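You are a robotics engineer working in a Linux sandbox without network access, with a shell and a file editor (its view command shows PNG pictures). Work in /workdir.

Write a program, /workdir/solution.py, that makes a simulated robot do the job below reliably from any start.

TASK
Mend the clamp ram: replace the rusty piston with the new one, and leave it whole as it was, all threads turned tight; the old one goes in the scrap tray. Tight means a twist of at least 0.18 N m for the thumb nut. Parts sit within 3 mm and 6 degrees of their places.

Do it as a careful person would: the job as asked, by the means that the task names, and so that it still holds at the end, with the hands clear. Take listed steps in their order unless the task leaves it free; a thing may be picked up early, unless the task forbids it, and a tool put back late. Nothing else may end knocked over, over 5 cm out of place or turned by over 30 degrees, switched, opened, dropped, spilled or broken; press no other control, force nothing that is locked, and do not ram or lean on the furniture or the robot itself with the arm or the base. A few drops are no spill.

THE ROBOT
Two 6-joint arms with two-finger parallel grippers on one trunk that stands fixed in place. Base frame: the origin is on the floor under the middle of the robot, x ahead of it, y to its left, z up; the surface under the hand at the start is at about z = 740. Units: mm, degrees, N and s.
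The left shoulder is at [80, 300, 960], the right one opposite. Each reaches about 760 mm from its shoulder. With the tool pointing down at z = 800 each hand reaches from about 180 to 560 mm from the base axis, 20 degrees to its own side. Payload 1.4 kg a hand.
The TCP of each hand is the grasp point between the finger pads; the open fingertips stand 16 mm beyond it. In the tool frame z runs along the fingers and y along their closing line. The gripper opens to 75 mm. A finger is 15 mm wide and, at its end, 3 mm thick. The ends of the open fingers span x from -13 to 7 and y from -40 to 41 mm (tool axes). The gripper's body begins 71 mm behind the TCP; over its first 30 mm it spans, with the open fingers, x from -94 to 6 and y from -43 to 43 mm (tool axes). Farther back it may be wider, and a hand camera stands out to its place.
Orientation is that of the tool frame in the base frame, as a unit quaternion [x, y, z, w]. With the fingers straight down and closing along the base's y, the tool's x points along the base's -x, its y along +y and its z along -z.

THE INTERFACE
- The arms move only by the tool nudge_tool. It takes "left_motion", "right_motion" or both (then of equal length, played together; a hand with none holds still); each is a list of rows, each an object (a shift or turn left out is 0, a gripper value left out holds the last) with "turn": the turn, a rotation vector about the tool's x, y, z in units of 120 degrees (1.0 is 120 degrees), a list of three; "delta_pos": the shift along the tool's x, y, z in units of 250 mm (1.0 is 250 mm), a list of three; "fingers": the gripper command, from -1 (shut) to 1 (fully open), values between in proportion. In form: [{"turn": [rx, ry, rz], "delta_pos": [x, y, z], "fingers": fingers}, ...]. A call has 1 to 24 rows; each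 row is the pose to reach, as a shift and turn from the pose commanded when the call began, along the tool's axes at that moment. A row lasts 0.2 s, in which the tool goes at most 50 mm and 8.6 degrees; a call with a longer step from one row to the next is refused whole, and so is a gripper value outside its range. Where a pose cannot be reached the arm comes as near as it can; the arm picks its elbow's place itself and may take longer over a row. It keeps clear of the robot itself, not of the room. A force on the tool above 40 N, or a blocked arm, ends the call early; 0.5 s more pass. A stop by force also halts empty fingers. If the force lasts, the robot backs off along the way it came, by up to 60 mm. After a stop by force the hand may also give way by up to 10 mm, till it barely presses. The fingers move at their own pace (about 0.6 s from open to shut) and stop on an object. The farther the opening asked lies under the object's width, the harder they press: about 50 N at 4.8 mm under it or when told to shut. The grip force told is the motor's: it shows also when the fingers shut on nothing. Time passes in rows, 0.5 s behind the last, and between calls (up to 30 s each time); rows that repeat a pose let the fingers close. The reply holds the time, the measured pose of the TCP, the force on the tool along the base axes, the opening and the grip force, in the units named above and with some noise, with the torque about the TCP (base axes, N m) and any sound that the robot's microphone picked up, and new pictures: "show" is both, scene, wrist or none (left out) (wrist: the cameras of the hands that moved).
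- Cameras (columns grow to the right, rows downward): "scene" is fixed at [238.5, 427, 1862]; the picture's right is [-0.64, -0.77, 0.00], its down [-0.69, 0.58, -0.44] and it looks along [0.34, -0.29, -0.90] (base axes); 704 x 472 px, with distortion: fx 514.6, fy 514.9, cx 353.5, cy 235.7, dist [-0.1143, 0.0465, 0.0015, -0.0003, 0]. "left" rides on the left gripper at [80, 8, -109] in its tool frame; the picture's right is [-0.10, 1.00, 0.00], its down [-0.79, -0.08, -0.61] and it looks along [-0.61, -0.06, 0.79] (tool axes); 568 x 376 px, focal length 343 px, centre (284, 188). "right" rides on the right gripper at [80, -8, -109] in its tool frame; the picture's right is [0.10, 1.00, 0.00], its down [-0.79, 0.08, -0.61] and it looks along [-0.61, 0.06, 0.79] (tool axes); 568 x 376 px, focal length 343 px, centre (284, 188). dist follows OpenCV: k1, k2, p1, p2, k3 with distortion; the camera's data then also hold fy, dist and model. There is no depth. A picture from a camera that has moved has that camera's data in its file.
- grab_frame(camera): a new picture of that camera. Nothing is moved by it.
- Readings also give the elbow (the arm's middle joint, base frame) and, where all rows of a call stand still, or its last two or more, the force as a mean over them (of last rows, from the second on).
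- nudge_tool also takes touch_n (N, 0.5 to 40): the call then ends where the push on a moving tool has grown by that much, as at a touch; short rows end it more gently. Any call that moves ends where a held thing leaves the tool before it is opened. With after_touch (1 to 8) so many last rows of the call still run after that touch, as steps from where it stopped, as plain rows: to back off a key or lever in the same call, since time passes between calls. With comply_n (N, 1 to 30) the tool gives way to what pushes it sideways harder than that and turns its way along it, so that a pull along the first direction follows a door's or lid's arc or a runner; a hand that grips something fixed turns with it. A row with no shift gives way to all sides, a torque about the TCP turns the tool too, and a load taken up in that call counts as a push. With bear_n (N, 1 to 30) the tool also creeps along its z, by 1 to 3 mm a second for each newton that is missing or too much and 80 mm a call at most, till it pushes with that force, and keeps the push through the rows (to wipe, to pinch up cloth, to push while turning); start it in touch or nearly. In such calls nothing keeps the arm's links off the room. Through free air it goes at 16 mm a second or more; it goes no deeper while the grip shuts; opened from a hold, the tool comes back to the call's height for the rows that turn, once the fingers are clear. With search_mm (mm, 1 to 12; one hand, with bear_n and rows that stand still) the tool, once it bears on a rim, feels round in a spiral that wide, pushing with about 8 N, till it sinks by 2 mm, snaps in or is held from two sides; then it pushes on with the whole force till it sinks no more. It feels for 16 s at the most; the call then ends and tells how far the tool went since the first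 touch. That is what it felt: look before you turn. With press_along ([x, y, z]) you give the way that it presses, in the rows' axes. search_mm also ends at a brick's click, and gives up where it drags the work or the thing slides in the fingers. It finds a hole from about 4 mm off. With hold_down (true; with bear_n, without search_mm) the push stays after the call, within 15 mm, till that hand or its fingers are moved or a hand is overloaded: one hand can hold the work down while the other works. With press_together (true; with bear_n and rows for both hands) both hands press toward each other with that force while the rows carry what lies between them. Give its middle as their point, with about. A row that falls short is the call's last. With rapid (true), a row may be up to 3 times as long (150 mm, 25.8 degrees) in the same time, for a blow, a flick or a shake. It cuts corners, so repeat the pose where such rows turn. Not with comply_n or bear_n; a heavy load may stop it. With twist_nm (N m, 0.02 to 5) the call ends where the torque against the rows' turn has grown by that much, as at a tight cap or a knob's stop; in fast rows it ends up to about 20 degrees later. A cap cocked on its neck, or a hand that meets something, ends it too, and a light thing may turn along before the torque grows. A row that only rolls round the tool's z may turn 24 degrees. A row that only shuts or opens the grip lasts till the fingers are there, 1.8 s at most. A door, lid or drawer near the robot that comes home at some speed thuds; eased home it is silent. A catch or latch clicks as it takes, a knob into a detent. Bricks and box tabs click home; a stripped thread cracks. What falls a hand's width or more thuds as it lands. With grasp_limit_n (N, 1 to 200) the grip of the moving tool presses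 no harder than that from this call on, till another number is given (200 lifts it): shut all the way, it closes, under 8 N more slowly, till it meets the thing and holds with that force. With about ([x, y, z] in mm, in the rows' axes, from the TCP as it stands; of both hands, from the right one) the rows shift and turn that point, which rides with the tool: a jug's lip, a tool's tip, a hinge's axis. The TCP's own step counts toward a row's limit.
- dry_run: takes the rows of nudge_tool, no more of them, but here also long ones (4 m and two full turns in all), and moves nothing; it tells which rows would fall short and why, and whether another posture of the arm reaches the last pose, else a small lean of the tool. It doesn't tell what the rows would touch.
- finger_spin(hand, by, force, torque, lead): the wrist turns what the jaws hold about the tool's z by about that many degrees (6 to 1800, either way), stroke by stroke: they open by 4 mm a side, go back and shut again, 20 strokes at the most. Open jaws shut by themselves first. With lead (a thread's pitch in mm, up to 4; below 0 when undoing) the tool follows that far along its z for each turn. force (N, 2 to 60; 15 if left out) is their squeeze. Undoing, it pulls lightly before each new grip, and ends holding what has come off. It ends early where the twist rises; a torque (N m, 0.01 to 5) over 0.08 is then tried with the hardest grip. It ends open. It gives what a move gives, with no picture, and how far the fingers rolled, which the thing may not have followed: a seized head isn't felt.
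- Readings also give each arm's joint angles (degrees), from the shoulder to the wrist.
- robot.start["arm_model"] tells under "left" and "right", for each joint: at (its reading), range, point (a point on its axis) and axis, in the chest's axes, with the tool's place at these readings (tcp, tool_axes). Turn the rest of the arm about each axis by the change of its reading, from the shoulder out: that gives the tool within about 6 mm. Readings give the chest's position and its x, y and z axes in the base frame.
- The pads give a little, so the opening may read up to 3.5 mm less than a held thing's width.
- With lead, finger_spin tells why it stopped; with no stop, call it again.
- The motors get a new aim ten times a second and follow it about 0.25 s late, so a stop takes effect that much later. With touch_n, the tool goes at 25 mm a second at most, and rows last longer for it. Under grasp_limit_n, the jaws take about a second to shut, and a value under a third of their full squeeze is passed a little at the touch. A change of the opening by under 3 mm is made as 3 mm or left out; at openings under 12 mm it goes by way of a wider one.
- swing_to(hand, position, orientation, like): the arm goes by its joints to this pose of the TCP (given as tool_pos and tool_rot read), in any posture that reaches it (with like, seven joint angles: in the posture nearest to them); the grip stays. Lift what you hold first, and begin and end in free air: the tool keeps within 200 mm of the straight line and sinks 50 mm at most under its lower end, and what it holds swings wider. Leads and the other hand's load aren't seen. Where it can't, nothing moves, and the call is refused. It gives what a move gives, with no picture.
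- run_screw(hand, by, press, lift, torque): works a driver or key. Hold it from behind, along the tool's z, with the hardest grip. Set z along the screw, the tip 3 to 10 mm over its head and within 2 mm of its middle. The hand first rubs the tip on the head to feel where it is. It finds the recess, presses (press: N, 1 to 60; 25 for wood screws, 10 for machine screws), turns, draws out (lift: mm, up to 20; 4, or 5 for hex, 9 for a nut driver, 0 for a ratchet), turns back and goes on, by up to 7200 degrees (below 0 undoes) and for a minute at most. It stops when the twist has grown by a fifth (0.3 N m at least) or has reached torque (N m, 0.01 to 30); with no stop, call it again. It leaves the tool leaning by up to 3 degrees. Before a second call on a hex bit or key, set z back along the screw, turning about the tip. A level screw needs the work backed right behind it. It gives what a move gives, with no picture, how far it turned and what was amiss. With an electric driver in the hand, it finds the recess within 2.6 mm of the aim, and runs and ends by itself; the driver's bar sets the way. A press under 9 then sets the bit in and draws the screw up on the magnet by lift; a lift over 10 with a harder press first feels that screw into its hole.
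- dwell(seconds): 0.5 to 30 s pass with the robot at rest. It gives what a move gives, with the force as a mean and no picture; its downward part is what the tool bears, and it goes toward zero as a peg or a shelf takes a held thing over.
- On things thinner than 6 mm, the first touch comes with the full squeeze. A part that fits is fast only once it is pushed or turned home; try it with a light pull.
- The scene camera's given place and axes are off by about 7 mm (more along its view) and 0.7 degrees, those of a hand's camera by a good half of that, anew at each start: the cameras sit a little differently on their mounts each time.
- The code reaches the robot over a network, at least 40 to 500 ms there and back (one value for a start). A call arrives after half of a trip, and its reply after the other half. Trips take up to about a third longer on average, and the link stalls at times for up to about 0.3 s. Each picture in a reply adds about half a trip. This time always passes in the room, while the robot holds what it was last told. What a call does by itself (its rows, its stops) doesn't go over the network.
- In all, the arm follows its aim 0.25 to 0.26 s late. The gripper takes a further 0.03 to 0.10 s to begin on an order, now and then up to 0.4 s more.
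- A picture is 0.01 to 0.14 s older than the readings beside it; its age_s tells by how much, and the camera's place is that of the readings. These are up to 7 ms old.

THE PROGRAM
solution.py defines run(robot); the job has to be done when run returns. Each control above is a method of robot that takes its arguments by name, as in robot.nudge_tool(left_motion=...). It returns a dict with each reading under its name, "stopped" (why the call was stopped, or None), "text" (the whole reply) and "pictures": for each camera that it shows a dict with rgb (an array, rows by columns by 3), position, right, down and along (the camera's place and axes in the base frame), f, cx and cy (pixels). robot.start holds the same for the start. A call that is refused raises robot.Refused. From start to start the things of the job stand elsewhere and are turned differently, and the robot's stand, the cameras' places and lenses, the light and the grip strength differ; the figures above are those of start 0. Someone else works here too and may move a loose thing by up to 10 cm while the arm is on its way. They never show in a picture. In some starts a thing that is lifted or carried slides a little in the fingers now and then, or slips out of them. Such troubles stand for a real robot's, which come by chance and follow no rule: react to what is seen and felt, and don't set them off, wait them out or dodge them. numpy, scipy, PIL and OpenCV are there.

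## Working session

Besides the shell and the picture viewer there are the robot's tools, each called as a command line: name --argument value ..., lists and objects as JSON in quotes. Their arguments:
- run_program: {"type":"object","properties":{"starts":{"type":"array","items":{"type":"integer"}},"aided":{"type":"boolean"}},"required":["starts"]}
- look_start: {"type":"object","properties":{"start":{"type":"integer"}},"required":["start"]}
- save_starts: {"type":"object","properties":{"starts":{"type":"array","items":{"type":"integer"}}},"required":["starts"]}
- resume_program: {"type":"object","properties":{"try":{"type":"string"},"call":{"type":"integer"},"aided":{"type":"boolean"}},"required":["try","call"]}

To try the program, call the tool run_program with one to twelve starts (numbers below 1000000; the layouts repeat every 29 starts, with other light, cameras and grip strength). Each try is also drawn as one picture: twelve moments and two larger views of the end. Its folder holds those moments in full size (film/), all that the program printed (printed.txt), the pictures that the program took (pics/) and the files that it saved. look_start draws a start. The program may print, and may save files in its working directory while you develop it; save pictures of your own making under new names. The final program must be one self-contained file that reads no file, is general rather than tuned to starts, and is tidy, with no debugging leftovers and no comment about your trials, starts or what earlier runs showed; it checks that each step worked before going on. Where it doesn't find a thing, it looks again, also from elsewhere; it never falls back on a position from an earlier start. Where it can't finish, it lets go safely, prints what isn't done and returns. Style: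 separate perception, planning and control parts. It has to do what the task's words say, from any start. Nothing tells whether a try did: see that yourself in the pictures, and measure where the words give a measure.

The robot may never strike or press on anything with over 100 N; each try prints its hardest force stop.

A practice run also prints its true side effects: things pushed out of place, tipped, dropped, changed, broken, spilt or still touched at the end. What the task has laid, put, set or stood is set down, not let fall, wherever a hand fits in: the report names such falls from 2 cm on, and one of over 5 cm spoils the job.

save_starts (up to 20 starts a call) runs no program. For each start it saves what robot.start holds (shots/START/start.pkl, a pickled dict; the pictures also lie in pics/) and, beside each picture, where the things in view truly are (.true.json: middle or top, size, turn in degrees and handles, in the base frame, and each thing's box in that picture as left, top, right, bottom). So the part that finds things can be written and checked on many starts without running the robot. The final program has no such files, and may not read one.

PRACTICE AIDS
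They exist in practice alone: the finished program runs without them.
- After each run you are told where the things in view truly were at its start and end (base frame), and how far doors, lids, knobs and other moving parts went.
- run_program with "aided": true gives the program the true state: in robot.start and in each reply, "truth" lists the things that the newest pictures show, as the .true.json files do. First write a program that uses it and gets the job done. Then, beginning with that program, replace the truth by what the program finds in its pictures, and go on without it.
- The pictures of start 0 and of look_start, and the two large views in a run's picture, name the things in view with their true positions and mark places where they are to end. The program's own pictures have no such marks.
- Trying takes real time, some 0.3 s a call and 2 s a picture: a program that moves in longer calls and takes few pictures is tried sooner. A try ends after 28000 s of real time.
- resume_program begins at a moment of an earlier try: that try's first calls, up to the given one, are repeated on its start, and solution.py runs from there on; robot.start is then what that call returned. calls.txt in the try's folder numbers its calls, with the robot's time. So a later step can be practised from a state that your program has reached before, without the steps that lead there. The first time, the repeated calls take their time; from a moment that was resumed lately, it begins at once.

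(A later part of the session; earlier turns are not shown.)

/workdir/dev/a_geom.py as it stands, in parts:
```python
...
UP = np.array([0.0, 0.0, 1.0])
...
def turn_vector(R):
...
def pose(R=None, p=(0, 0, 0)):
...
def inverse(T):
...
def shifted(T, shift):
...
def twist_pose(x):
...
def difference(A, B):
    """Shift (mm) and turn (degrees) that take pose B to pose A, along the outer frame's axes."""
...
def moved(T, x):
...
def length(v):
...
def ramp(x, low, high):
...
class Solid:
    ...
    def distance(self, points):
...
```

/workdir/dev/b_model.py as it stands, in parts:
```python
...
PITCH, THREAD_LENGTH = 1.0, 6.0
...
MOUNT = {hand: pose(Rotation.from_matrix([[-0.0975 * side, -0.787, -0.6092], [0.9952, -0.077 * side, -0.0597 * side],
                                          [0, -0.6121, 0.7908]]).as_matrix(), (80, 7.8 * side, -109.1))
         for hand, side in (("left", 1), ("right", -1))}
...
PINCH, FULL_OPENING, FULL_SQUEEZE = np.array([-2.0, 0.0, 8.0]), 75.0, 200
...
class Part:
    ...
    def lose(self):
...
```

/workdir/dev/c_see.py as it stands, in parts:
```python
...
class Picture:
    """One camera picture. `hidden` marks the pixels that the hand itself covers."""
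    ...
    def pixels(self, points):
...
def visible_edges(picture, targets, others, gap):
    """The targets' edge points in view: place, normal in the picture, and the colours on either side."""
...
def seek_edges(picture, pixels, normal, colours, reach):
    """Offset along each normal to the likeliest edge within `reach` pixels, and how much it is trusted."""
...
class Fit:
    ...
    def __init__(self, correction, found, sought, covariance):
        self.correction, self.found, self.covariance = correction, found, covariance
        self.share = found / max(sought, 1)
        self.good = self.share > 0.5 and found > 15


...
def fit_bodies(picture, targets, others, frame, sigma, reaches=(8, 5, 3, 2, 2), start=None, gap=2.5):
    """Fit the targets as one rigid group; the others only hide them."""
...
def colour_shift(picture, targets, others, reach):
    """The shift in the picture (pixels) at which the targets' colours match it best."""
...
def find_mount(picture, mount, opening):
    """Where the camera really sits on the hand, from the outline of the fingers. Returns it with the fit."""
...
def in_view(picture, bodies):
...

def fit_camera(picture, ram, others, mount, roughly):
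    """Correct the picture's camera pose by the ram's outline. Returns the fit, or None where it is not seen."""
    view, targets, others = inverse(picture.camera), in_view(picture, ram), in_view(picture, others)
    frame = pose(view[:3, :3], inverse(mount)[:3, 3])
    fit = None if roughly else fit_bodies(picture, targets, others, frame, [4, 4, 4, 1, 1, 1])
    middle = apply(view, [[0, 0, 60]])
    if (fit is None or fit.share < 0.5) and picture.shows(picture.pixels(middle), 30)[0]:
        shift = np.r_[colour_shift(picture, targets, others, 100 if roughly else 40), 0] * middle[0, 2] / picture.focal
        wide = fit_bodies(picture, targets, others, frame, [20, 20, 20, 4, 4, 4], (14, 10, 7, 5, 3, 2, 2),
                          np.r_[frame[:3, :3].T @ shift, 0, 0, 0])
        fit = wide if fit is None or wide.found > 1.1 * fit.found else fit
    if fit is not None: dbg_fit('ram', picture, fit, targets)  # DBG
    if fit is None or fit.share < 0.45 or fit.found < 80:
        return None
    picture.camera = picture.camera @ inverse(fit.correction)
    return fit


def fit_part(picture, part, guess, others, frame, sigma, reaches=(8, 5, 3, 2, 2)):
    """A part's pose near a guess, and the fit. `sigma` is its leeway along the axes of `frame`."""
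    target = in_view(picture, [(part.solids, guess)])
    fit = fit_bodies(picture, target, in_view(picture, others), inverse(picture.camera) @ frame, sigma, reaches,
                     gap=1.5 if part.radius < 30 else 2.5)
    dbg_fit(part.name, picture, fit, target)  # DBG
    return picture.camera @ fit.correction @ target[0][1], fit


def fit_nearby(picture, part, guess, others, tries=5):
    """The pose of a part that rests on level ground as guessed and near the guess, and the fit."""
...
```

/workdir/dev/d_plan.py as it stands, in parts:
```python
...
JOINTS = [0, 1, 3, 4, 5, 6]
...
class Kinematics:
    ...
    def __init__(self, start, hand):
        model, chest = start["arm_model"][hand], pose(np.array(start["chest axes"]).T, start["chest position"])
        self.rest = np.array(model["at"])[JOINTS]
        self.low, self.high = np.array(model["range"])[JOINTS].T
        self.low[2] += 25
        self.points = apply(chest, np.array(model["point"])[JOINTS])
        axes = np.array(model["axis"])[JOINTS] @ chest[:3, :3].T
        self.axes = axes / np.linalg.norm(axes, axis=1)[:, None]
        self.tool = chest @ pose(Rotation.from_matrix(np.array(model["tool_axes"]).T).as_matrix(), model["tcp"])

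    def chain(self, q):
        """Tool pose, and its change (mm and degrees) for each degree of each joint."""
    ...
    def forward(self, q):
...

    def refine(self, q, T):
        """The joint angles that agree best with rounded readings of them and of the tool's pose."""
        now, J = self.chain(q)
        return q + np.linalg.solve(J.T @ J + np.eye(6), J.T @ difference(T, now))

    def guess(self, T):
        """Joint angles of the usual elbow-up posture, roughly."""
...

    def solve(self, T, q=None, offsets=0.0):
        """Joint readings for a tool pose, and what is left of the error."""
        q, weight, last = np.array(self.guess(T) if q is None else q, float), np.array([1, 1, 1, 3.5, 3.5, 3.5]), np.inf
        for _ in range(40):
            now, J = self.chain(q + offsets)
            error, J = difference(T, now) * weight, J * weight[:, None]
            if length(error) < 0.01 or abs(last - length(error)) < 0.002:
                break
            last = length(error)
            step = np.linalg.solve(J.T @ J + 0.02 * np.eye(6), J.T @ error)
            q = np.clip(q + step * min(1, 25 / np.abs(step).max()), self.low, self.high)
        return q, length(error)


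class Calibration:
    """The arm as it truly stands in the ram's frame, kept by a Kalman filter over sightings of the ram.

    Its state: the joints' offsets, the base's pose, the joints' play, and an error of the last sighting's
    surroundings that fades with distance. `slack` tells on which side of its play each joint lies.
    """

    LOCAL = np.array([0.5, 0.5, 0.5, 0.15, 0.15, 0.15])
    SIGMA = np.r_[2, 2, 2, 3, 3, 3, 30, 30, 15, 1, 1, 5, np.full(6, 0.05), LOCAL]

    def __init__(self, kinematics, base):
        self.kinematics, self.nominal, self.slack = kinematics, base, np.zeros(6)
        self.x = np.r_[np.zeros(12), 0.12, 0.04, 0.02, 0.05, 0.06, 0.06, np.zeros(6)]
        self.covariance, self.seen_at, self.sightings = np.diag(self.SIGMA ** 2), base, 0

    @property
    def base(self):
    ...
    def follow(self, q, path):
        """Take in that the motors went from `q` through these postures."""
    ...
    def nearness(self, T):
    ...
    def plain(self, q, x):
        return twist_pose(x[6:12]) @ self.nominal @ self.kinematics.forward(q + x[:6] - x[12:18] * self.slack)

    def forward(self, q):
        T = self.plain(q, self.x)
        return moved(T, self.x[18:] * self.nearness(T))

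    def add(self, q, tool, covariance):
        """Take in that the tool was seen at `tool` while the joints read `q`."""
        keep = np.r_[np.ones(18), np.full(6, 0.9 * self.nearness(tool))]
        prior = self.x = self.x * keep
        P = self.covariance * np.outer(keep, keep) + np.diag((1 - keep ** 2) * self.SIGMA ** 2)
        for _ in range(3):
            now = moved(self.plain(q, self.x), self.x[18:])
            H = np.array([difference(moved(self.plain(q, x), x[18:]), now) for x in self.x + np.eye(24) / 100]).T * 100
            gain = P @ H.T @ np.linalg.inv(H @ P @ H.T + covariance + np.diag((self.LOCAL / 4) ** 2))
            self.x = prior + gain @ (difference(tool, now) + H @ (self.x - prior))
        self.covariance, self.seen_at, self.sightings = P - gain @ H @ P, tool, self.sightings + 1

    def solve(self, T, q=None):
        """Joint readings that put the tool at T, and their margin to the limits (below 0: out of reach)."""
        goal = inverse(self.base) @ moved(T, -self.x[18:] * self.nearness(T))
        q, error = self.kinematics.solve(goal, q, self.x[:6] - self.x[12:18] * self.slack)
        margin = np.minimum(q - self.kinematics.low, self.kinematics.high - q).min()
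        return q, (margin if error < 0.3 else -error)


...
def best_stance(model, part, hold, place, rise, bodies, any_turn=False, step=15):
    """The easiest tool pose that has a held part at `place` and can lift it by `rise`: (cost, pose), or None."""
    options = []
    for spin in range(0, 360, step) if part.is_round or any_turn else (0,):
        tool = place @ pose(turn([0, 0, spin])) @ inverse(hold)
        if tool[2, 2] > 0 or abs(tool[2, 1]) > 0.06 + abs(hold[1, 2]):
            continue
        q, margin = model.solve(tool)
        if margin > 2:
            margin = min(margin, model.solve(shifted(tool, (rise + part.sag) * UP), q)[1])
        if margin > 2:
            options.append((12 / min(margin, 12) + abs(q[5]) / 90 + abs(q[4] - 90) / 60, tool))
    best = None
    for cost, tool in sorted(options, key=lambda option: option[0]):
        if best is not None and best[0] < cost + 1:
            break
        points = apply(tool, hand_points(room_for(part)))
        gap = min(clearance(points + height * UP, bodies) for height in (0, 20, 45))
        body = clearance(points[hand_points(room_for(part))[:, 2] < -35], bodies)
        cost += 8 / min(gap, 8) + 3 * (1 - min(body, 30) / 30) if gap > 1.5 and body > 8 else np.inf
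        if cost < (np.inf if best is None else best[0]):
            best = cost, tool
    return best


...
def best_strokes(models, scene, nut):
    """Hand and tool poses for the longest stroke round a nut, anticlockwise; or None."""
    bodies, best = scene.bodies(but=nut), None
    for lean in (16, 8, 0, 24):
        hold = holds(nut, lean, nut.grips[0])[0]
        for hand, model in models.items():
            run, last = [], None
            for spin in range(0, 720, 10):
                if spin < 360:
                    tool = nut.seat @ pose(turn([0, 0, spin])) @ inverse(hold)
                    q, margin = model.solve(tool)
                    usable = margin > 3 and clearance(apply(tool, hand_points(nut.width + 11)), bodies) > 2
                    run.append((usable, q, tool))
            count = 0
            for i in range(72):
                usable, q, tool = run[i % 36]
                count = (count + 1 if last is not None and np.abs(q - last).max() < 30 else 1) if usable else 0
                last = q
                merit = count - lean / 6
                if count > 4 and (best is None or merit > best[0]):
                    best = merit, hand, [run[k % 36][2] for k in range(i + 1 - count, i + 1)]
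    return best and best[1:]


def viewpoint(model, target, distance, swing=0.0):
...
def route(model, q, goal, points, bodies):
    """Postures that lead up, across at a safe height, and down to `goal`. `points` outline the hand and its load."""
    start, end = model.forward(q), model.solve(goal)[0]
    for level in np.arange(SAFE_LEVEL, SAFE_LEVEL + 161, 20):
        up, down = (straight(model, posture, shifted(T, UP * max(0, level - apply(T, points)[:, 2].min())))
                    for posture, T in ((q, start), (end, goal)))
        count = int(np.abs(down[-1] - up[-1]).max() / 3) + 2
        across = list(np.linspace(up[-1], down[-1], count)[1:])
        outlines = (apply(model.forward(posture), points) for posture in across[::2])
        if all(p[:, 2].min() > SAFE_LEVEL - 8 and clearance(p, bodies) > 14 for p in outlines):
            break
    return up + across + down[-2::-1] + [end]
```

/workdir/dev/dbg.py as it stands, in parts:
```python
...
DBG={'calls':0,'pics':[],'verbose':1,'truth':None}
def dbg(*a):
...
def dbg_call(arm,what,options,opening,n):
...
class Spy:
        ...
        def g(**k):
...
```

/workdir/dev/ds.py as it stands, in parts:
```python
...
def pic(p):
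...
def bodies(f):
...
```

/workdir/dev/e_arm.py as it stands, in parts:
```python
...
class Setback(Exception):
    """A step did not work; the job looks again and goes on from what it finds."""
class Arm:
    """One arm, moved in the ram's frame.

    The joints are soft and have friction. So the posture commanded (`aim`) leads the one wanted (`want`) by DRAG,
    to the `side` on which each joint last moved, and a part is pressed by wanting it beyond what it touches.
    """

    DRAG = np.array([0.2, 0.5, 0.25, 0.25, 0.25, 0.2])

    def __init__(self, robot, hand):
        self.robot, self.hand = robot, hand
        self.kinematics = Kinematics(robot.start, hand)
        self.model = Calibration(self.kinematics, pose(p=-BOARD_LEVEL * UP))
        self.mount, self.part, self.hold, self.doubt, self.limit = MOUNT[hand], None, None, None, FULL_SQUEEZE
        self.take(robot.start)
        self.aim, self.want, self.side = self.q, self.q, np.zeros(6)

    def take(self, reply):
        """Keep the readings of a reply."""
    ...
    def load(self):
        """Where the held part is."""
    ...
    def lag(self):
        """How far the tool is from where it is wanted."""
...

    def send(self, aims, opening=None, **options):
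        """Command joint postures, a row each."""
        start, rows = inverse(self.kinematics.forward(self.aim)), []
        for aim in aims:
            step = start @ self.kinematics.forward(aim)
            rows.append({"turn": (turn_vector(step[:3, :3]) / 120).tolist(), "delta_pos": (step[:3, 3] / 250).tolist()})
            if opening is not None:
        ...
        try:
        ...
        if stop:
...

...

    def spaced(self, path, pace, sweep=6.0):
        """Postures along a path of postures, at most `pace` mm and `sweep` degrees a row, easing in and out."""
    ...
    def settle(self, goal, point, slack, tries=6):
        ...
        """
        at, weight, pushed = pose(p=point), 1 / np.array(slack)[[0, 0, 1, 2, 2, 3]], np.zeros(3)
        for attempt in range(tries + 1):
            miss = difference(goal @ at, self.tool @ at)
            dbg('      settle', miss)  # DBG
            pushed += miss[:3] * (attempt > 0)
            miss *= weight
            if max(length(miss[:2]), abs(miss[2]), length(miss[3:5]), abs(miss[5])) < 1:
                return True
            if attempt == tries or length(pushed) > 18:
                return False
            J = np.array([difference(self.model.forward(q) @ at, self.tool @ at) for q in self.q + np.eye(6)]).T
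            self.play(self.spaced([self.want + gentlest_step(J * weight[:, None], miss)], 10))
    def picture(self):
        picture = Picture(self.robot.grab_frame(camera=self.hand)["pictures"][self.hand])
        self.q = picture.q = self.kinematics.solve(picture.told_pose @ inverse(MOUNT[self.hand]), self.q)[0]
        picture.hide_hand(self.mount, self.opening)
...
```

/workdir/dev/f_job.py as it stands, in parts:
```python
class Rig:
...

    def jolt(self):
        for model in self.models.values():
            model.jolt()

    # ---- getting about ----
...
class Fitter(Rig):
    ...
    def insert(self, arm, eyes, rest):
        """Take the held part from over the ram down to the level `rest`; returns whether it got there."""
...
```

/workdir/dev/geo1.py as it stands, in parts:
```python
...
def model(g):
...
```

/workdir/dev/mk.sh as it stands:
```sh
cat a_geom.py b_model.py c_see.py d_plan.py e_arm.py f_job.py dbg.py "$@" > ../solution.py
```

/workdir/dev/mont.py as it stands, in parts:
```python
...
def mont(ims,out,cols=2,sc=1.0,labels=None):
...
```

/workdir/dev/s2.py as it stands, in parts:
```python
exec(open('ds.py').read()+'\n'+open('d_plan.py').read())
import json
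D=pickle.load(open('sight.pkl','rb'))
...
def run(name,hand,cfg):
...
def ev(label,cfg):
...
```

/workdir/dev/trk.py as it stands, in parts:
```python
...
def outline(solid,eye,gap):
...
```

```bash
cd /workdir/dev; cat > s3.py <<'EOF'
__name__='x'
exec(open('s2.py').read())
for k in ('024_start29','024_start42'): del D[k]
tool=[1,1,1,.5,.5,.5];own=[0,.03,.1,.3,.3,.05];b0=[0,.03,.07,.4,.15,0]
ev('base',{});ev('tool',{'tool':tool});ev('tool2',{'tool':[2,1,2,.7,.7,.3]});ev('both',{'both':own,'both0':b0})
ev('tool+both',{'tool':[2,1,2,.7,.7,.3],'both':own,'both0':b0})
ev('tool+own',{'tool':[2,1,2,.7,.7,.3],'own':own})
ev('all',{'tool':[2,1,2,.7,.7,.3],'both':own,'both0':b0,'scale':[.005]*6,'link':[1.,1.,1.,1.,0,0]})
for o in run('024_start38','left',{}): print(o[0],round(o[1],2),o[2],o[3])
for s in (9,):
  import json
  for h in ('left','right'):
    f=f'../runs/024_start38/pics/000_{h}';d=json.load(open(f+'.json'));d['rgb']=cv2.imread(f+'.png')[...,::-1].copy()
    m,fit=find_mount(Picture(d),MOUNT[h],75);print(h,difference(m,MOUNT[h]),fit.share,fit.found)
EOF
time python3 s3.py
```

```text
base all 320 1.42 [1.15 2.13 3.3 ] 0.46 far 110 1.65 [1.34 2.35 3.82] 0.54 nll -1.94 nis 6.9
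tool all 320 1.39 [1.11 2.14 3.37] 0.45 far 110 1.6 [1.32 2.5  3.49] 0.53 nll -2.58 nis 6.4
tool2 all 320 1.41 [1.12 2.15 3.36] 0.45 far 110 1.64 [1.31 2.51 3.82] 0.53 nll -2.57 nis 6.4
both all 320 1.37 [1.1  2.04 3.19] 0.46 far 110 1.55 [1.27 2.08 3.68] 0.53 nll -2.49 nis 6.2
tool+both all 320 1.37 [1.05 2.11 3.41] 0.45 far 110 1.56 [1.25 2.42 3.72] 0.52 nll -2.94 nis 6.0
tool+own all 320 1.39 [1.07 2.13 3.39] 0.45 far 110 1.59 [1.27 2.41 3.81] 0.53 nll -2.87 nis 6.0
all all 320 1.38 [1.07 2.13 3.34] 0.45 far 110 1.58 [1.27 2.44 3.71] 0.54 nll -2.96 nis 5.7
20 0.1 [ 1.78  7.86 -0.37  1.16  0.54  0.33] [0.91 0.72 0.45 0.14 0.12 0.21]
22 0.35 [ 2.9  -1.99 -2.14  0.18 -0.61  0.21] [0.62 0.89 0.76 0.26 0.12 0.17]
24 0.07 [ 0.12  0.9  -1.42  0.2   0.36 -0.  ] [0.24 0.14 0.22 0.1  0.15 0.11]
27 0.98 [ 1.93 -0.89 -0.18 -0.09  0.02  0.1 ] [0.23 0.1  0.17 0.09 0.22 0.1 ]
33 0.98 [ 0.37  0.86  0.35  0.19  0.08 -0.02] [0.32 0.24 0.24 0.18 0.24 0.14]
35 0.15 [ 2.63 -0.67 -2.14 -0.08 -0.55  0.24] [0.5  0.43 0.92 0.26 0.17 0.15]
41 0.99 [-0.22  0.64 -2.21 -0.3  -0.25  0.21] [0.42 0.35 0.98 0.28 0.19 0.16]
43 0.38 [0.44 0.18 0.25 0.13 0.18 0.06] [0.18 0.13 0.21 0.07 0.09 0.09]
45 0.95 [ 0.52  0.82 -0.88  0.35 -0.04  0.15] [0.16 0.11 0.15 0.06 0.07 0.09]
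73 0.31 [-0.1   0.59  0.78  0.12 -0.26  0.23] [0.72 0.59 0.41 0.11 0.15 0.13]
92 0.3 [ 0.   -0.28 -0.92  0.15  0.17  0.09] [0.21 0.11 0.22 0.12 0.23 0.13]
95 0.97 [-0.29 -0.15 -0.04  0.09  0.44 -0.07] [0.14 0.06 0.16 0.1  0.18 0.11]
126 0.42 [-2.6  -4.66 -0.07 -1.34 -0.02  0.29] [0.15 0.29 0.34 0.11 0.15 0.17]
129 0.97 [ 0.01 -0.83 -0.57 -0.63 -0.18 -0.15] [0.1  0.26 0.23 0.11 0.11 0.14]
135 0.99 [-1.13 -1.27 -0.57 -0.38 -0.29 -0.38] [0.15 0.29 0.33 0.1  0.13 0.19]
145 0.73 [-0.68 -0.54  2.85 -0.81  0.31  0.73] [0.09 0.21 0.14 0.17 0.13 0.11]
276 0.12 [ 0.18  0.79  1.03  0.17 -0.   -0.31] [0.45 0.42 0.39 0.13 0.12 0.14]
286 0.41 [-0.02  1.19 -0.16  0.41  0.06  0.21] [0.33 0.32 0.43 0.13 0.12 0.16]
290 0.99 [-0.45  0.14  0.53  0.04 -0.16  0.04] [0.32 0.3  0.46 0.12 0.13 0.16]
356 0.07 [ 0.08 -1.14 -1.68 -0.08 -0.28 -0.21] [0.9  1.22 1.2  0.36 0.3  0.25]
435 1.0 [-0.51  1.97 -0.1   0.48 -0.18  0.23] [0.91 1.2  1.66 0.44 0.3  0.24]
495 0.09 [ 0.91  1.79 -0.2   0.02 -0.05  0.03] [0.81 0.61 0.48 0.12 0.17 0.14]
497 0.85 [-0.27 -1.15  0.26  0.09 -0.11 -0.46] [0.76 0.63 0.53 0.15 0.2  0.17]
499 0.77 [-0.89 -0.95 -1.04 -0.85 -0.75 -0.23] [0.57 0.6  0.53 0.16 0.16 0.2 ]
503 0.7 [-1.1   0.18 -0.84  0.16 -0.06 -0.08] [0.71 0.51 0.47 0.12 0.16 0.13]
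505 0.54 [ 1.07 -1.2   2.21  0.87  0.4   0.19] [0.46 0.24 0.55 0.22 0.21 0.23]
507 0.94 [ 0.39 -0.41 -0.14 -0.34 -0.33  0.13] [0.38 0.23 0.2  0.11 0.11 0.14]
511 1.0 [-0.54  1.03 -0.95 -0.13 -0.12  0.3 ] [0.36 0.19 0.2  0.08 0.1  0.14]
521 0.09 [ 0.45  3.67 -0.99 -0.23  0.02 -0.18] [0.89 0.8  0.63 0.18 0.13 0.19]
523 0.78 [ 2.52 -2.9  -1.09 -0.32 -0.51 -0.59] [0.91 0.66 0.67 0.12 0.16 0.15]
525 0.68 [-1.18  1.94 -0.38  0.46 -0.08  0.24] [0.93 1.18 1.71 0.44 0.3  0.25]
601 1.0 [-0.9   0.99 -1.24 -0.19 -0.    0.11] [0.88 1.03 0.92 0.29 0.27 0.23]
678 1.0 [-1.08  0.19  0.54  0.28 -0.18  0.25] [0.88 1.2  1.57 0.41 0.3  0.24]
750 1.0 [-1.1   0.23 -0.38 -0.11 -0.09  0.2 ] [0.88 1.16 1.3  0.37 0.29 0.24]
817 0.08 [ 0.59  1.19 -0.03  0.07  0.01  0.17] [0.8  0.62 0.48 0.12 0.16 0.15]
819 0.85 [-1.06 -1.08  0.22 -0.19 -0.25 -0.42] [0.69 0.57 0.52 0.14 0.17 0.16]
823 0.3 [ 1.22  1.83 -0.72 -0.39  0.2  -0.34] [0.98 0.73 0.54 0.16 0.14 0.21]
825 0.37 [ 0.41  2.09 -1.68  0.03 -0.23 -0.  ] [0.46 0.41 0.36 0.11 0.12 0.12]
left [-2.98 -0.48  7.34  0.34 -0.03 -0.35] 0.9904761904761905 104
right [-0.74 -0.29  4.79 -0.16 -0.37  0.25] 1.0 107
real	0m46.156s
user	0m45.938s
sys	0m0.225s
```

```bash
cd /workdir/dev; mkdir -p v24; cp a_geom.py b_model.py c_see.py d_plan.py e_arm.py f_job.py dbg.py v24/; python3 - <<'EOF'
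s=open('d_plan.py').read()
def rep(a,b,cnt=1):
    global s
    assert s.count(a)>=1,a
    s=s.replace(a,b)
rep('''        self.low, self.high = np.array(model["range"])[JOINTS].T
        self.low[2] += 25
''','''        self.stops = np.array(model["range"])[JOINTS].T
        self.low, self.high = self.stops[0] + [2, 2, 26, 2, 2, 2], self.stops[1] - 1.5
''')
rep('''    def refine(self, q, T):
        """The joint angles that agree best with rounded readings of them and of the tool's pose."""
        now, J = self.chain(q)
        return q + np.linalg.solve(J.T @ J + np.eye(6), J.T @ difference(T, now))
''','''    def refine(self, q, T, trust=1.0):
        """The joint angles that agree best with readings of them and of the tool's pose."""
        now, J = self.chain(q)
        return q + np.linalg.solve(J.T @ J + trust * np.eye(6), J.T @ difference(T, now))
''')
a=s.index('    def solve(self, T, q=None, offsets=0.0):'); b=s.index('class Calibration:')
s=s[:a]+'''    def solve(self, T, q=None, offsets=0.0):
        """Joint readings for a tool pose, and what is left of the error. Out of reach, the tool rather leans."""
        q, weight, last = np.array(self.guess(T) if q is None else q, float), np.repeat([1, 0.7], 3), np.inf
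        for _ in range(40):
            now, J = self.chain(q + offsets)
            error, J = difference(T, now) * weight, J * weight[:, None]
            if length(error) < 0.005 or abs(last - length(error)) < 0.001:
                break
            last = length(error)
            for _ in range(3):
                step = np.linalg.solve(J.T @ J + 0.004 * np.eye(6), J.T @ error)
                stuck = (q <= self.low) & (step < 0) | (q >= self.high) & (step > 0)
                if not stuck.any():
                    break
                J[:, stuck] = 0
            q = np.clip(q + step * min(1, 25 / (np.abs(step).max() + 1e-9)), self.low, self.high)
        return q, length(error)


'''+s[b:]
rep('''    Its state: the joints' offsets, the base's pose, the joints' play, and an error of the last sighting's
    surroundings that fades with distance. `slack` tells on which side of its play each joint lies.''',
'''    Its state: the joints' offsets, the base's pose, the joints' play, the hand's offset, and an error of the last
    sighting's surroundings that fades with distance. `slack` tells on which side of its play each joint lies.''')
rep('np.full(6, 0.05), LOCAL]','np.full(6, 0.05), 1.5, 1, 1.5, 0.6, 0.6, 0.3, LOCAL]')
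rep('0.05, 0.06, 0.06, np.zeros(6)]','0.05, 0.06, 0.06, np.zeros(12)]')
rep('''    def jolt(self):
        """Allow for the ram having shifted in its nest."""
        self.covariance[[6, 7, 11], [6, 7, 11]] += np.array([0.7, 0.7, 0.5]) ** 2
''','''    def jolt(self, size):
        """Allow for the ram having shifted by about so many millimetres."""
        self.covariance[[6, 7, 11], [6, 7, 11]] += (size * np.array([1, 1, 0.7])) ** 2
''')
rep('''        return twist_pose(x[6:12]) @ self.nominal @ self.kinematics.forward(q + x[:6] - x[12:18] * self.slack)
''','''        tool = self.kinematics.forward(q + x[:6] - x[12:18] * self.slack)
        return twist_pose(x[6:12]) @ self.nominal @ tool @ twist_pose(x[18:24])
''')
rep('self.x[18:]','self.x[24:]');rep('x[18:]), now) for x in self.x + np.eye(24) / 100]','x[24:]), now) for x in self.x + np.eye(30) / 100]')
rep('np.ones(18)','np.ones(24)')
rep('''        goal = inverse(self.base) @ moved(T, -self.x[24:] * self.nearness(T))
''','''        goal = inverse(self.base) @ moved(T, -self.x[24:] * self.nearness(T)) @ inverse(twist_pose(self.x[18:24]))
''')
rep('return q, (margin if error < 0.3 else -error)','return q, (margin if error < 0.1 else -error)')
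rep('''        if margin > 2:
            margin = min(margin, model.solve(shifted(tool, (rise + part.sag) * UP), q)[1])
        if margin > 2:
            options.append((12 / min(margin, 12) + abs(q[5]) / 90 + abs(q[4] - 90) / 60, tool))''',
'''        if margin > 1:
            margin = min(margin, model.solve(shifted(tool, (rise + part.sag) * UP), q)[1])
        if margin > 1:
            options.append((12 / min(margin + 1, 12) + abs(q[5]) / 90 + abs(q[4] - 90) / 60, tool))''')
rep('''                    q, margin = model.solve(tool)
                    usable = margin > 3 and''','''                    q, margin = model.solve(shifted(tool, (THREAD_LENGTH + 2) * UP))
                    usable = margin > 1.5 and''')
rep('''                merit = count - lean / 6
                if count > 4 and (best is None or merit > best[0]):
                    best = merit, hand, [run[k % 36][2] for k in range(i + 1 - count, i + 1)]
''','''                merit = count - lean / 6
                if count > 4 and (best is None or merit > best[0]):
                    tools = [run[k % 36][2] for k in range(i + 1 - count, i + 1)]
                    merit -= 5 * (model.solve(shifted(tools[count // 2], 40 * UP))[1] < 1)
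                    best = (merit, hand, tools) if best is None or merit > best[0] else best
''')
rep('''    """Postures that lead up, across at a safe height, and down to `goal`. `points` outline the hand and its load."""''',
'''    """Postures that lead up, across at a safe height, and down to `goal`; or None. `points` outline hand and load."""''')
rep('''            break
    return up + across + down[-2::-1] + [end]''','''            return up + across + down[-2::-1] + [end]
    return None''')
open('d_plan.py','w').write(s)

s=open('e_arm.py').read()
rep('''    The joints are soft and have friction. So the posture commanded (`aim`) leads the one wanted (`want`) by DRAG,
    to the `side` on which each joint last moved, and a part is pressed by wanting it beyond what it touches.''',
'''    The joints are soft and have friction. So the posture commanded (`aim`) leads the one wanted (`want`) by their
    `sag`, and by DRAG to the `side` on which each last moved. A part is pressed by wanting it beyond what it touches.''')
rep('''        self.aim, self.want, self.side = self.q, self.q, np.zeros(6)

    def take(''','''        self.aim, self.want, self.side, self.sag = self.q, self.q, np.zeros(6), np.zeros(6)
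        self.restart()

    def take(''')
a=s.index('    def send(self'); b=s.index('    def spaced(')
s=s[:a]+'''    def aim_for(self, q):
        return np.clip(q + self.DRAG * self.side + self.sag, *self.kinematics.stops)

    def restart(self):
        """Command the present posture outright, which ends any push and any doubt about what is commanded."""
        self.want, self.side = self.q, np.zeros(6)
        self.aim = self.aim_for(self.q)
        T = self.kinematics.forward(self.aim)
        try:
            self.take(self.robot.swing_to(hand=self.hand, position=T[:3, 3].tolist(),
                                          orientation=Rotation.from_matrix(T[:3, :3]).as_quat().tolist(),
                                          like=np.insert(self.aim, 2, 0).tolist()))
        except self.robot.Refused as refusal:  # DBG
            dbg('REFUSED', refusal)  # DBG
        except self.robot.Refused:
            pass
        dbg_call(self, 'restart', {}, None, 0)  # DBG
        self.accept()

    def send(self, aims, opening=None, **options):
        """Command joint postures, a row each."""
        start, rows = inverse(self.kinematics.forward(self.aim)), []
        for aim in aims:
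            step = start @ self.kinematics.forward(aim)
            rows.append({"turn": (turn_vector(step[:3, :3]) / 120).tolist(), "delta_pos": (step[:3, 3] / 250).tolist()})
            if opening is not None:
                rows[-1]["fingers"] = float(np.clip(2 * opening / FULL_OPENING - 1, -1, 1))
        try:
            self.take(self.robot.nudge_tool(**{self.hand + "_motion": rows}, **options))
            stop = self.reply["stopped"] or next((key for key in self.reply if "out of reach" in key), None)
        except self.robot.Refused as refusal:
            stop = str(refusal)
        self.aim = aims[-1]
        dbg_call(self, 'nudge', options, opening, len(rows))  # DBG
        left_tool = "left the tool" in (stop or "")
        if stop:
            self.restart()
        if self.part and (self.opening < 4 or left_tool):
            part, self.part = self.part, None
            part.pose = self.load
            part.lose()
            raise Setback(f"the {part.name} slipped out of the fingers")
        if stop and not left_tool:
            raise Setback(f"the {self.hand} arm was stopped ({stop})")

    def play(self, postures, opening=None, free=True, **options):
        """Take the joints through these postures, a row each. A `free` move is not meant to touch anything."""
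        for first in range(0, len(postures), 24):
            aims, before = [], self.q
            for q in postures[first:first + 24]:
                self.side = self.side + (np.sign(q - self.want) - self.side) * ramp(np.abs(q - self.want), 0.01, 0.1)
                self.want = q
                aims.append(self.aim_for(q))
            self.send(aims, opening, **options)
            self.model.follow(before, np.array(postures[first:first + 24]) + self.q - self.want)
            if free and length(self.lag[:3]) > 22:
                raise Setback(f"the {self.hand} hand met something")
        if free:
            self.accept()

    def accept(self):
        """Take the present posture as the one that was meant, and put what is left over down to sag."""
        self.side = np.clip(self.side + np.clip((self.want - self.q) / 2, -0.1, 0.1) / self.DRAG, -1.5, 1.5)
        self.want, self.sag = self.q, np.clip(self.aim - self.q - self.DRAG * self.side, -2.5, 2.5)
        dbg('         sag', self.sag)  # DBG

    def relax(self):
        """Take back the push on what the tool touches."""
        self.want = self.q
        self.send(np.linspace(self.aim, self.aim_for(self.q), 3)[1:])

'''+s[b:]
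rep('''        at, weight, pushed = pose(p=point), 1 / np.array(slack)[[0, 0, 1, 2, 2, 3]], np.zeros(3)
        for attempt in range(tries + 1):
            miss = difference(goal @ at, self.tool @ at)
            dbg('      settle', miss)  # DBG
            pushed += miss[:3] * (attempt > 0)
            miss *= weight
            if max(length(miss[:2]), abs(miss[2]), length(miss[3:5]), abs(miss[5])) < 1:
                return True
            if attempt == tries or length(pushed) > 18:
                return False
''','''        at, weight, pushed = pose(p=point), 1 / np.array(slack)[[0, 0, 1, 2, 2, 3]], np.zeros(3)
        for attempt in range(tries + 1):
            miss = difference(goal @ at, self.tool @ at)
            dbg('      settle', miss)  # DBG
            pushed += miss[:3] * (attempt > 0)
            if length(pushed) > 18 and length(miss[:3]) > 6:
                raise Setback(f"the {self.hand} hand met something")
            miss *= weight
            if attempt == tries or max(length(miss[:2]), abs(miss[2]), length(miss[3:5]), abs(miss[5])) < 1:
                return
''')
rep('''        self.q = picture.q = self.kinematics.solve(picture.told_pose @ inverse(MOUNT[self.hand]), self.q)[0]''',
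'''        self.q = picture.q = self.kinematics.refine(self.q, picture.told_pose @ inverse(MOUNT[self.hand]), 0.001)''')
open('e_arm.py','w').write(s)
EOF
grep -n "def settle" -A22 e_arm.py
```

```text
181:    def settle(self, goal, point, slack, tries=6):
182-        """Work the joints through their friction till the tool's `point` is where `goal` has it.
183-
184-        `slack` is what may be left sideways, in height, in tilt and in heading.
185-        """
186-        at, weight, pushed = pose(p=point), 1 / np.array(slack)[[0, 0, 1, 2, 2, 3]], np.zeros(3)
187-        for attempt in range(tries + 1):
188-            miss = difference(goal @ at, self.tool @ at)
189-            dbg('      settle', miss)  # DBG
190-            pushed += miss[:3] * (attempt > 0)
191-            if length(pushed) > 18 and length(miss[:3]) > 6:
192-                raise Setback(f"the {self.hand} hand met something")
193-            miss *= weight
194-            if attempt == tries or max(length(miss[:2]), abs(miss[2]), length(miss[3:5]), abs(miss[5])) < 1:
195-                return
196-            J = np.array([difference(self.model.forward(q) @ at, self.tool @ at) for q in self.q + np.eye(6)]).T
197-            self.play(self.spaced([self.want + gentlest_step(J * weight[:, None], miss)], 10))
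198-
199-    def picture(self):
200-        picture = Picture(self.robot.grab_frame(camera=self.hand)["pictures"][self.hand])
201-        self.q = picture.q = self.kinematics.refine(self.q, picture.told_pose @ inverse(MOUNT[self.hand]), 0.001)
202-        picture.hide_hand(self.mount, self.opening)
203-        picture.camera = self.tool @ self.mount
```

```bash
cd /workdir/dev; python3 - <<'EOF'
def rep(a,b,cnt=1):
    global s
    assert s.count(a)>=1,a
    s=s.replace(a,b)
s=open('e_arm.py').read()
rep('''        at, weight, pushed = pose(p=point), 1 / np.array(slack)[[0, 0, 1, 2, 2, 3]], np.zeros(3)
''','''        at, weight, pushed = pose(p=point), 1 / np.array(slack)[[0, 0, 1, 2, 2, 3]], np.zeros(3)
        goal = self.model.forward(self.model.solve(goal, self.want)[0])
''')
open('e_arm.py','w').write(s)
s=open('c_see.py').read()
a=s.index('def fit_camera('); b=s.index('def fit_part(')
s=s[:a]+'''def fit_camera(picture, ram, others, mount, roughly):
    """Correct the picture's camera pose by the ram's outline. Returns the fit, or None where it is not seen."""
    def attempts():
        if not roughly:
            yield [4, 4, 4, 1, 1, 1], (8, 5, 3, 2, 2), np.zeros(3)
        shift = colour_shift(picture, targets, others, 100 if roughly else 40) * depth / picture.focal
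        yield [20, 20, 20, 4, 4, 4] if roughly else [8, 8, 8, 2, 2, 2], (14, 10, 7, 5, 3, 2, 2), np.r_[shift, 0]
        for shift in ((4, 0, 0), (-4, 0, 0), (0, 4, 0), (0, -4, 0)):
            yield [4, 4, 4, 1, 1, 1], (12, 8, 5, 3, 2, 2), np.array(shift)

    view, targets, others = inverse(picture.camera), in_view(picture, ram), in_view(picture, others)
    frame, points = pose(view[:3, :3], inverse(mount)[:3, 3]), visible_edges(picture, targets, others, 2.5)[0]
    if len(points) < 90:
        return None
    depth, best = np.median(points[:, 2]), None
    for sigma, reaches, shift in attempts():
        fit = fit_bodies(picture, targets, others, frame, sigma, reaches, np.r_[frame[:3, :3].T @ shift, 0, 0, 0])
        best = fit if best is None or fit.merit > best.merit else best
        if best.share > 0.6:
            break
    dbg_fit('ram', picture, best, targets)  # DBG
    if best.share < 0.5 or best.found < 75:
        return None
    picture.camera = picture.camera @ inverse(best.correction)
    return best


'''+s[b:]
rep('''        self.good = self.share > 0.5 and found > 15
''','''        self.merit, self.good = found * self.share ** 2, self.share > 0.5 and found > 15
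''')
open('c_see.py','w').write(s)
EOF
cat > s4.py <<'EOF'
exec(open('ds.py').read())
import os,time
new=fit_camera
src=open('v24/c_see.py').read();exec(src[src.index('def fit_camera('):src.index('def fit_part(')]);old=fit_camera
rng=np.random.default_rng(int(sys.argv[1]));rows=[]
def dbg_fit(*a): pass
for run in sorted(os.listdir('../runs')):
    if run[:3] not in ('022','024') or run in('024_start29','024_start42'): continue
    P=load(run)
    for n in sorted(P):
        p=P[n];f=[f for f in p['fits'] if f[0]=='ram']
        if not f or f[-1][2]<0.55 or f[-1][3]<80 or rng.random()>.22: continue
        q=pic(p);B=bodies(f[-1]);cam=inverse(B[0][1]);ram=[(s,cam@T) for s,T in B]
        held=[g for g in p['fits'] if g[0]!='ram' and p['opening']<52 and length((p['mount']@g[1][0][1])[:3,3])<130 and g[2]>.5]
        oth=[(s,cam@T) for s,T in bodies(held[-1])] if held else []
        tool=cam@inverse(p['mount']);d=rng.normal(size=6);d[:3]*=rng.uniform(3,7)/length(d[:3]);d[3:]*=.5
        r=[]
        for F in (old,new):
            q.camera=moved(tool,d)@p['mount'];t=time.time();fit=F(q,ram,oth,p['mount'],False)
            e=difference(q.camera@inverse(p['mount']),tool)
            r+=[-1 if fit is None else length(e[:3]/np.maximum(np.sqrt(np.diag(fit.covariance))[:3]*2.5,1)),time.time()-t,fit.share if fit else 0]
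        rows.append(r)
        if not 0<=r[3]<1.5: print(run,n,f[-1][2:],np.round(r,2),d,e)
R=np.array(rows)
for k in (0,3): print(len(R),'none',(R[:,k]<0).mean(),'bad',(R[:,k]>1.5).mean(),'time',R[:,k+1].mean())
EOF
python3 s4.py 0 | cut -c1-200
```

```text
022_start1 294 (0.591715976331361, 100) [1.54 0.2  0.64 1.54 0.24 0.64] [ 1.05 -1.42 -5.83 -0.65  0.54 -0.03] [ 1.14 -0.79 -1.97  0.14  0.45  0.02]
022_start17 122 (0.603448275862069, 105) [-1.    0.06  0.    2.33  0.26  0.71] [ 1.78  3.57 -1.59  0.39 -0.03  0.54] [-3.6  -0.73  2.46  1.52 -1.71  1.13]
022_start17 507 (0.6647727272727273, 117) [ 0.08  0.83  0.46 -1.    2.34  0.  ] [ 2.88 -2.5   0.82 -0.08  0.07  0.17] [ 2.88 -2.5   0.82 -0.08  0.07  0.17]
022_start17 662 (0.6436781609195402, 112) [ 0.29  0.82  0.46 -1.    2.2   0.  ] [-2.68  1.23  4.12  0.08 -0.32 -0.06] [-2.68  1.23  4.12  0.08 -0.32 -0.06]
024_start34 135 (0.819327731092437, 195) [1.63 0.21 0.86 1.63 0.24 0.86] [ 1.95  0.89 -6.37  0.78  0.54 -0.43] [ 0.11  1.06  1.23  0.08 -0.08 -0.29]
118 none 0.06779661016949153 bad 0.07627118644067797 time 0.2752563529095407
118 none 0.01694915254237288 bad 0.025423728813559324 time 0.6009624448873229
```

```bash
cd /workdir/dev; cat > s5.py <<'EOF'
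exec(open('ds.py').read())
P=load('024_start38')
def dbg_fit(n,p,f,t): print('  ',round(f.share,2),f.found,end=' ')
for n in (368,370,383,387,403,480,215,226):
    p=P[n];q=pic(p);f=[f for f in p['fits'] if f[0]=='ram'][-1];B=bodies(f);ram=[(s,inverse(B[0][1])@T) for s,T in B]
    g=[g for g in p['fits'] if g[0]!='ram'][-1];oth=[(s,q.camera@T) for s,T in bodies(g)]
    fit=fit_camera(q,ram,oth,p['mount'],False);print(n,difference(q.camera@inverse(p['mount']),p['camera']@inverse(p['mount'])))
EOF
python3 s5.py
```

```text
   0.54 89 368 [-4.77  1.29 -0.79  0.48  1.5  -0.2 ]
   0.52 73 370 [0. 0. 0. 0. 0. 0.]
   0.55 76 383 [-4.45  1.22 -1.01  0.38  1.41 -0.33]
   0.46 67 387 [0. 0. 0. 0. 0. 0.]
   0.53 73 403 [0. 0. 0. 0. 0. 0.]
   0.5 70 480 [0. 0. 0. 0. 0. 0.]
215 [0. 0. 0. 0. 0. 0.]
226 [0. 0. 0. 0. 0. 0.]
```

```bash
cd /workdir/dev; cat > s6.py <<'EOF'
exec(open('ds.py').read())
from mont import mont
def show(q,B,oth,sc=2):
    im=cv2.resize(q.rgb[...,::-1].copy(),None,fx=sc,fy=sc,interpolation=cv2.INTER_CUBIC)
    pts,nor,col=visible_edges(q,B,oth,2.5);px=q.pixels(pts);off,w=seek_edges(q,px,nor,col,2)
    ok=(np.abs(off)<np.maximum(.9,.5*q.focal/pts[:,2]))&(w>.2)
    for (u,v),o,ww in zip(np.round((px+.5)*sc-.5).astype(int),ok,w): cv2.circle(im,(int(u),int(v)),2,(0,255,0) if o else (0,0,255) if ww>.2 else (255,0,255),-1)
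    return np.ascontiguousarray(im[::-1,::-1])
if __name__=='__main__':
  P=load(sys.argv[1]);ims=[]
  def dbg_fit(n,p,f,t): DB.append(f)
  for n in map(int,sys.argv[2:]):
    DB=[];p=P[n];q=pic(p);f=[f for f in p['fits'] if f[0]=='ram'][-1];B=bodies(f);ram=[(s,inverse(B[0][1])@T) for s,T in B]
    g=[g for g in p['fits'] if g[0]!='ram'];oth=[(s,q.camera@T) for s,T in bodies(g[-1])] if g else []
    V=in_view(q,ram);O=in_view(q,oth);fit_camera(q,ram,oth,p['mount'],False)
    ims.append(show(q,[(s,DB[-1].correction@T) for s,T in V],O)[250:,300:900])
  mont(ims,'/tmp/a.png',2,1.0,sys.argv[2:])
EOF
python3 s6.py 024_start38 368 370
```

```text
(no output)
```

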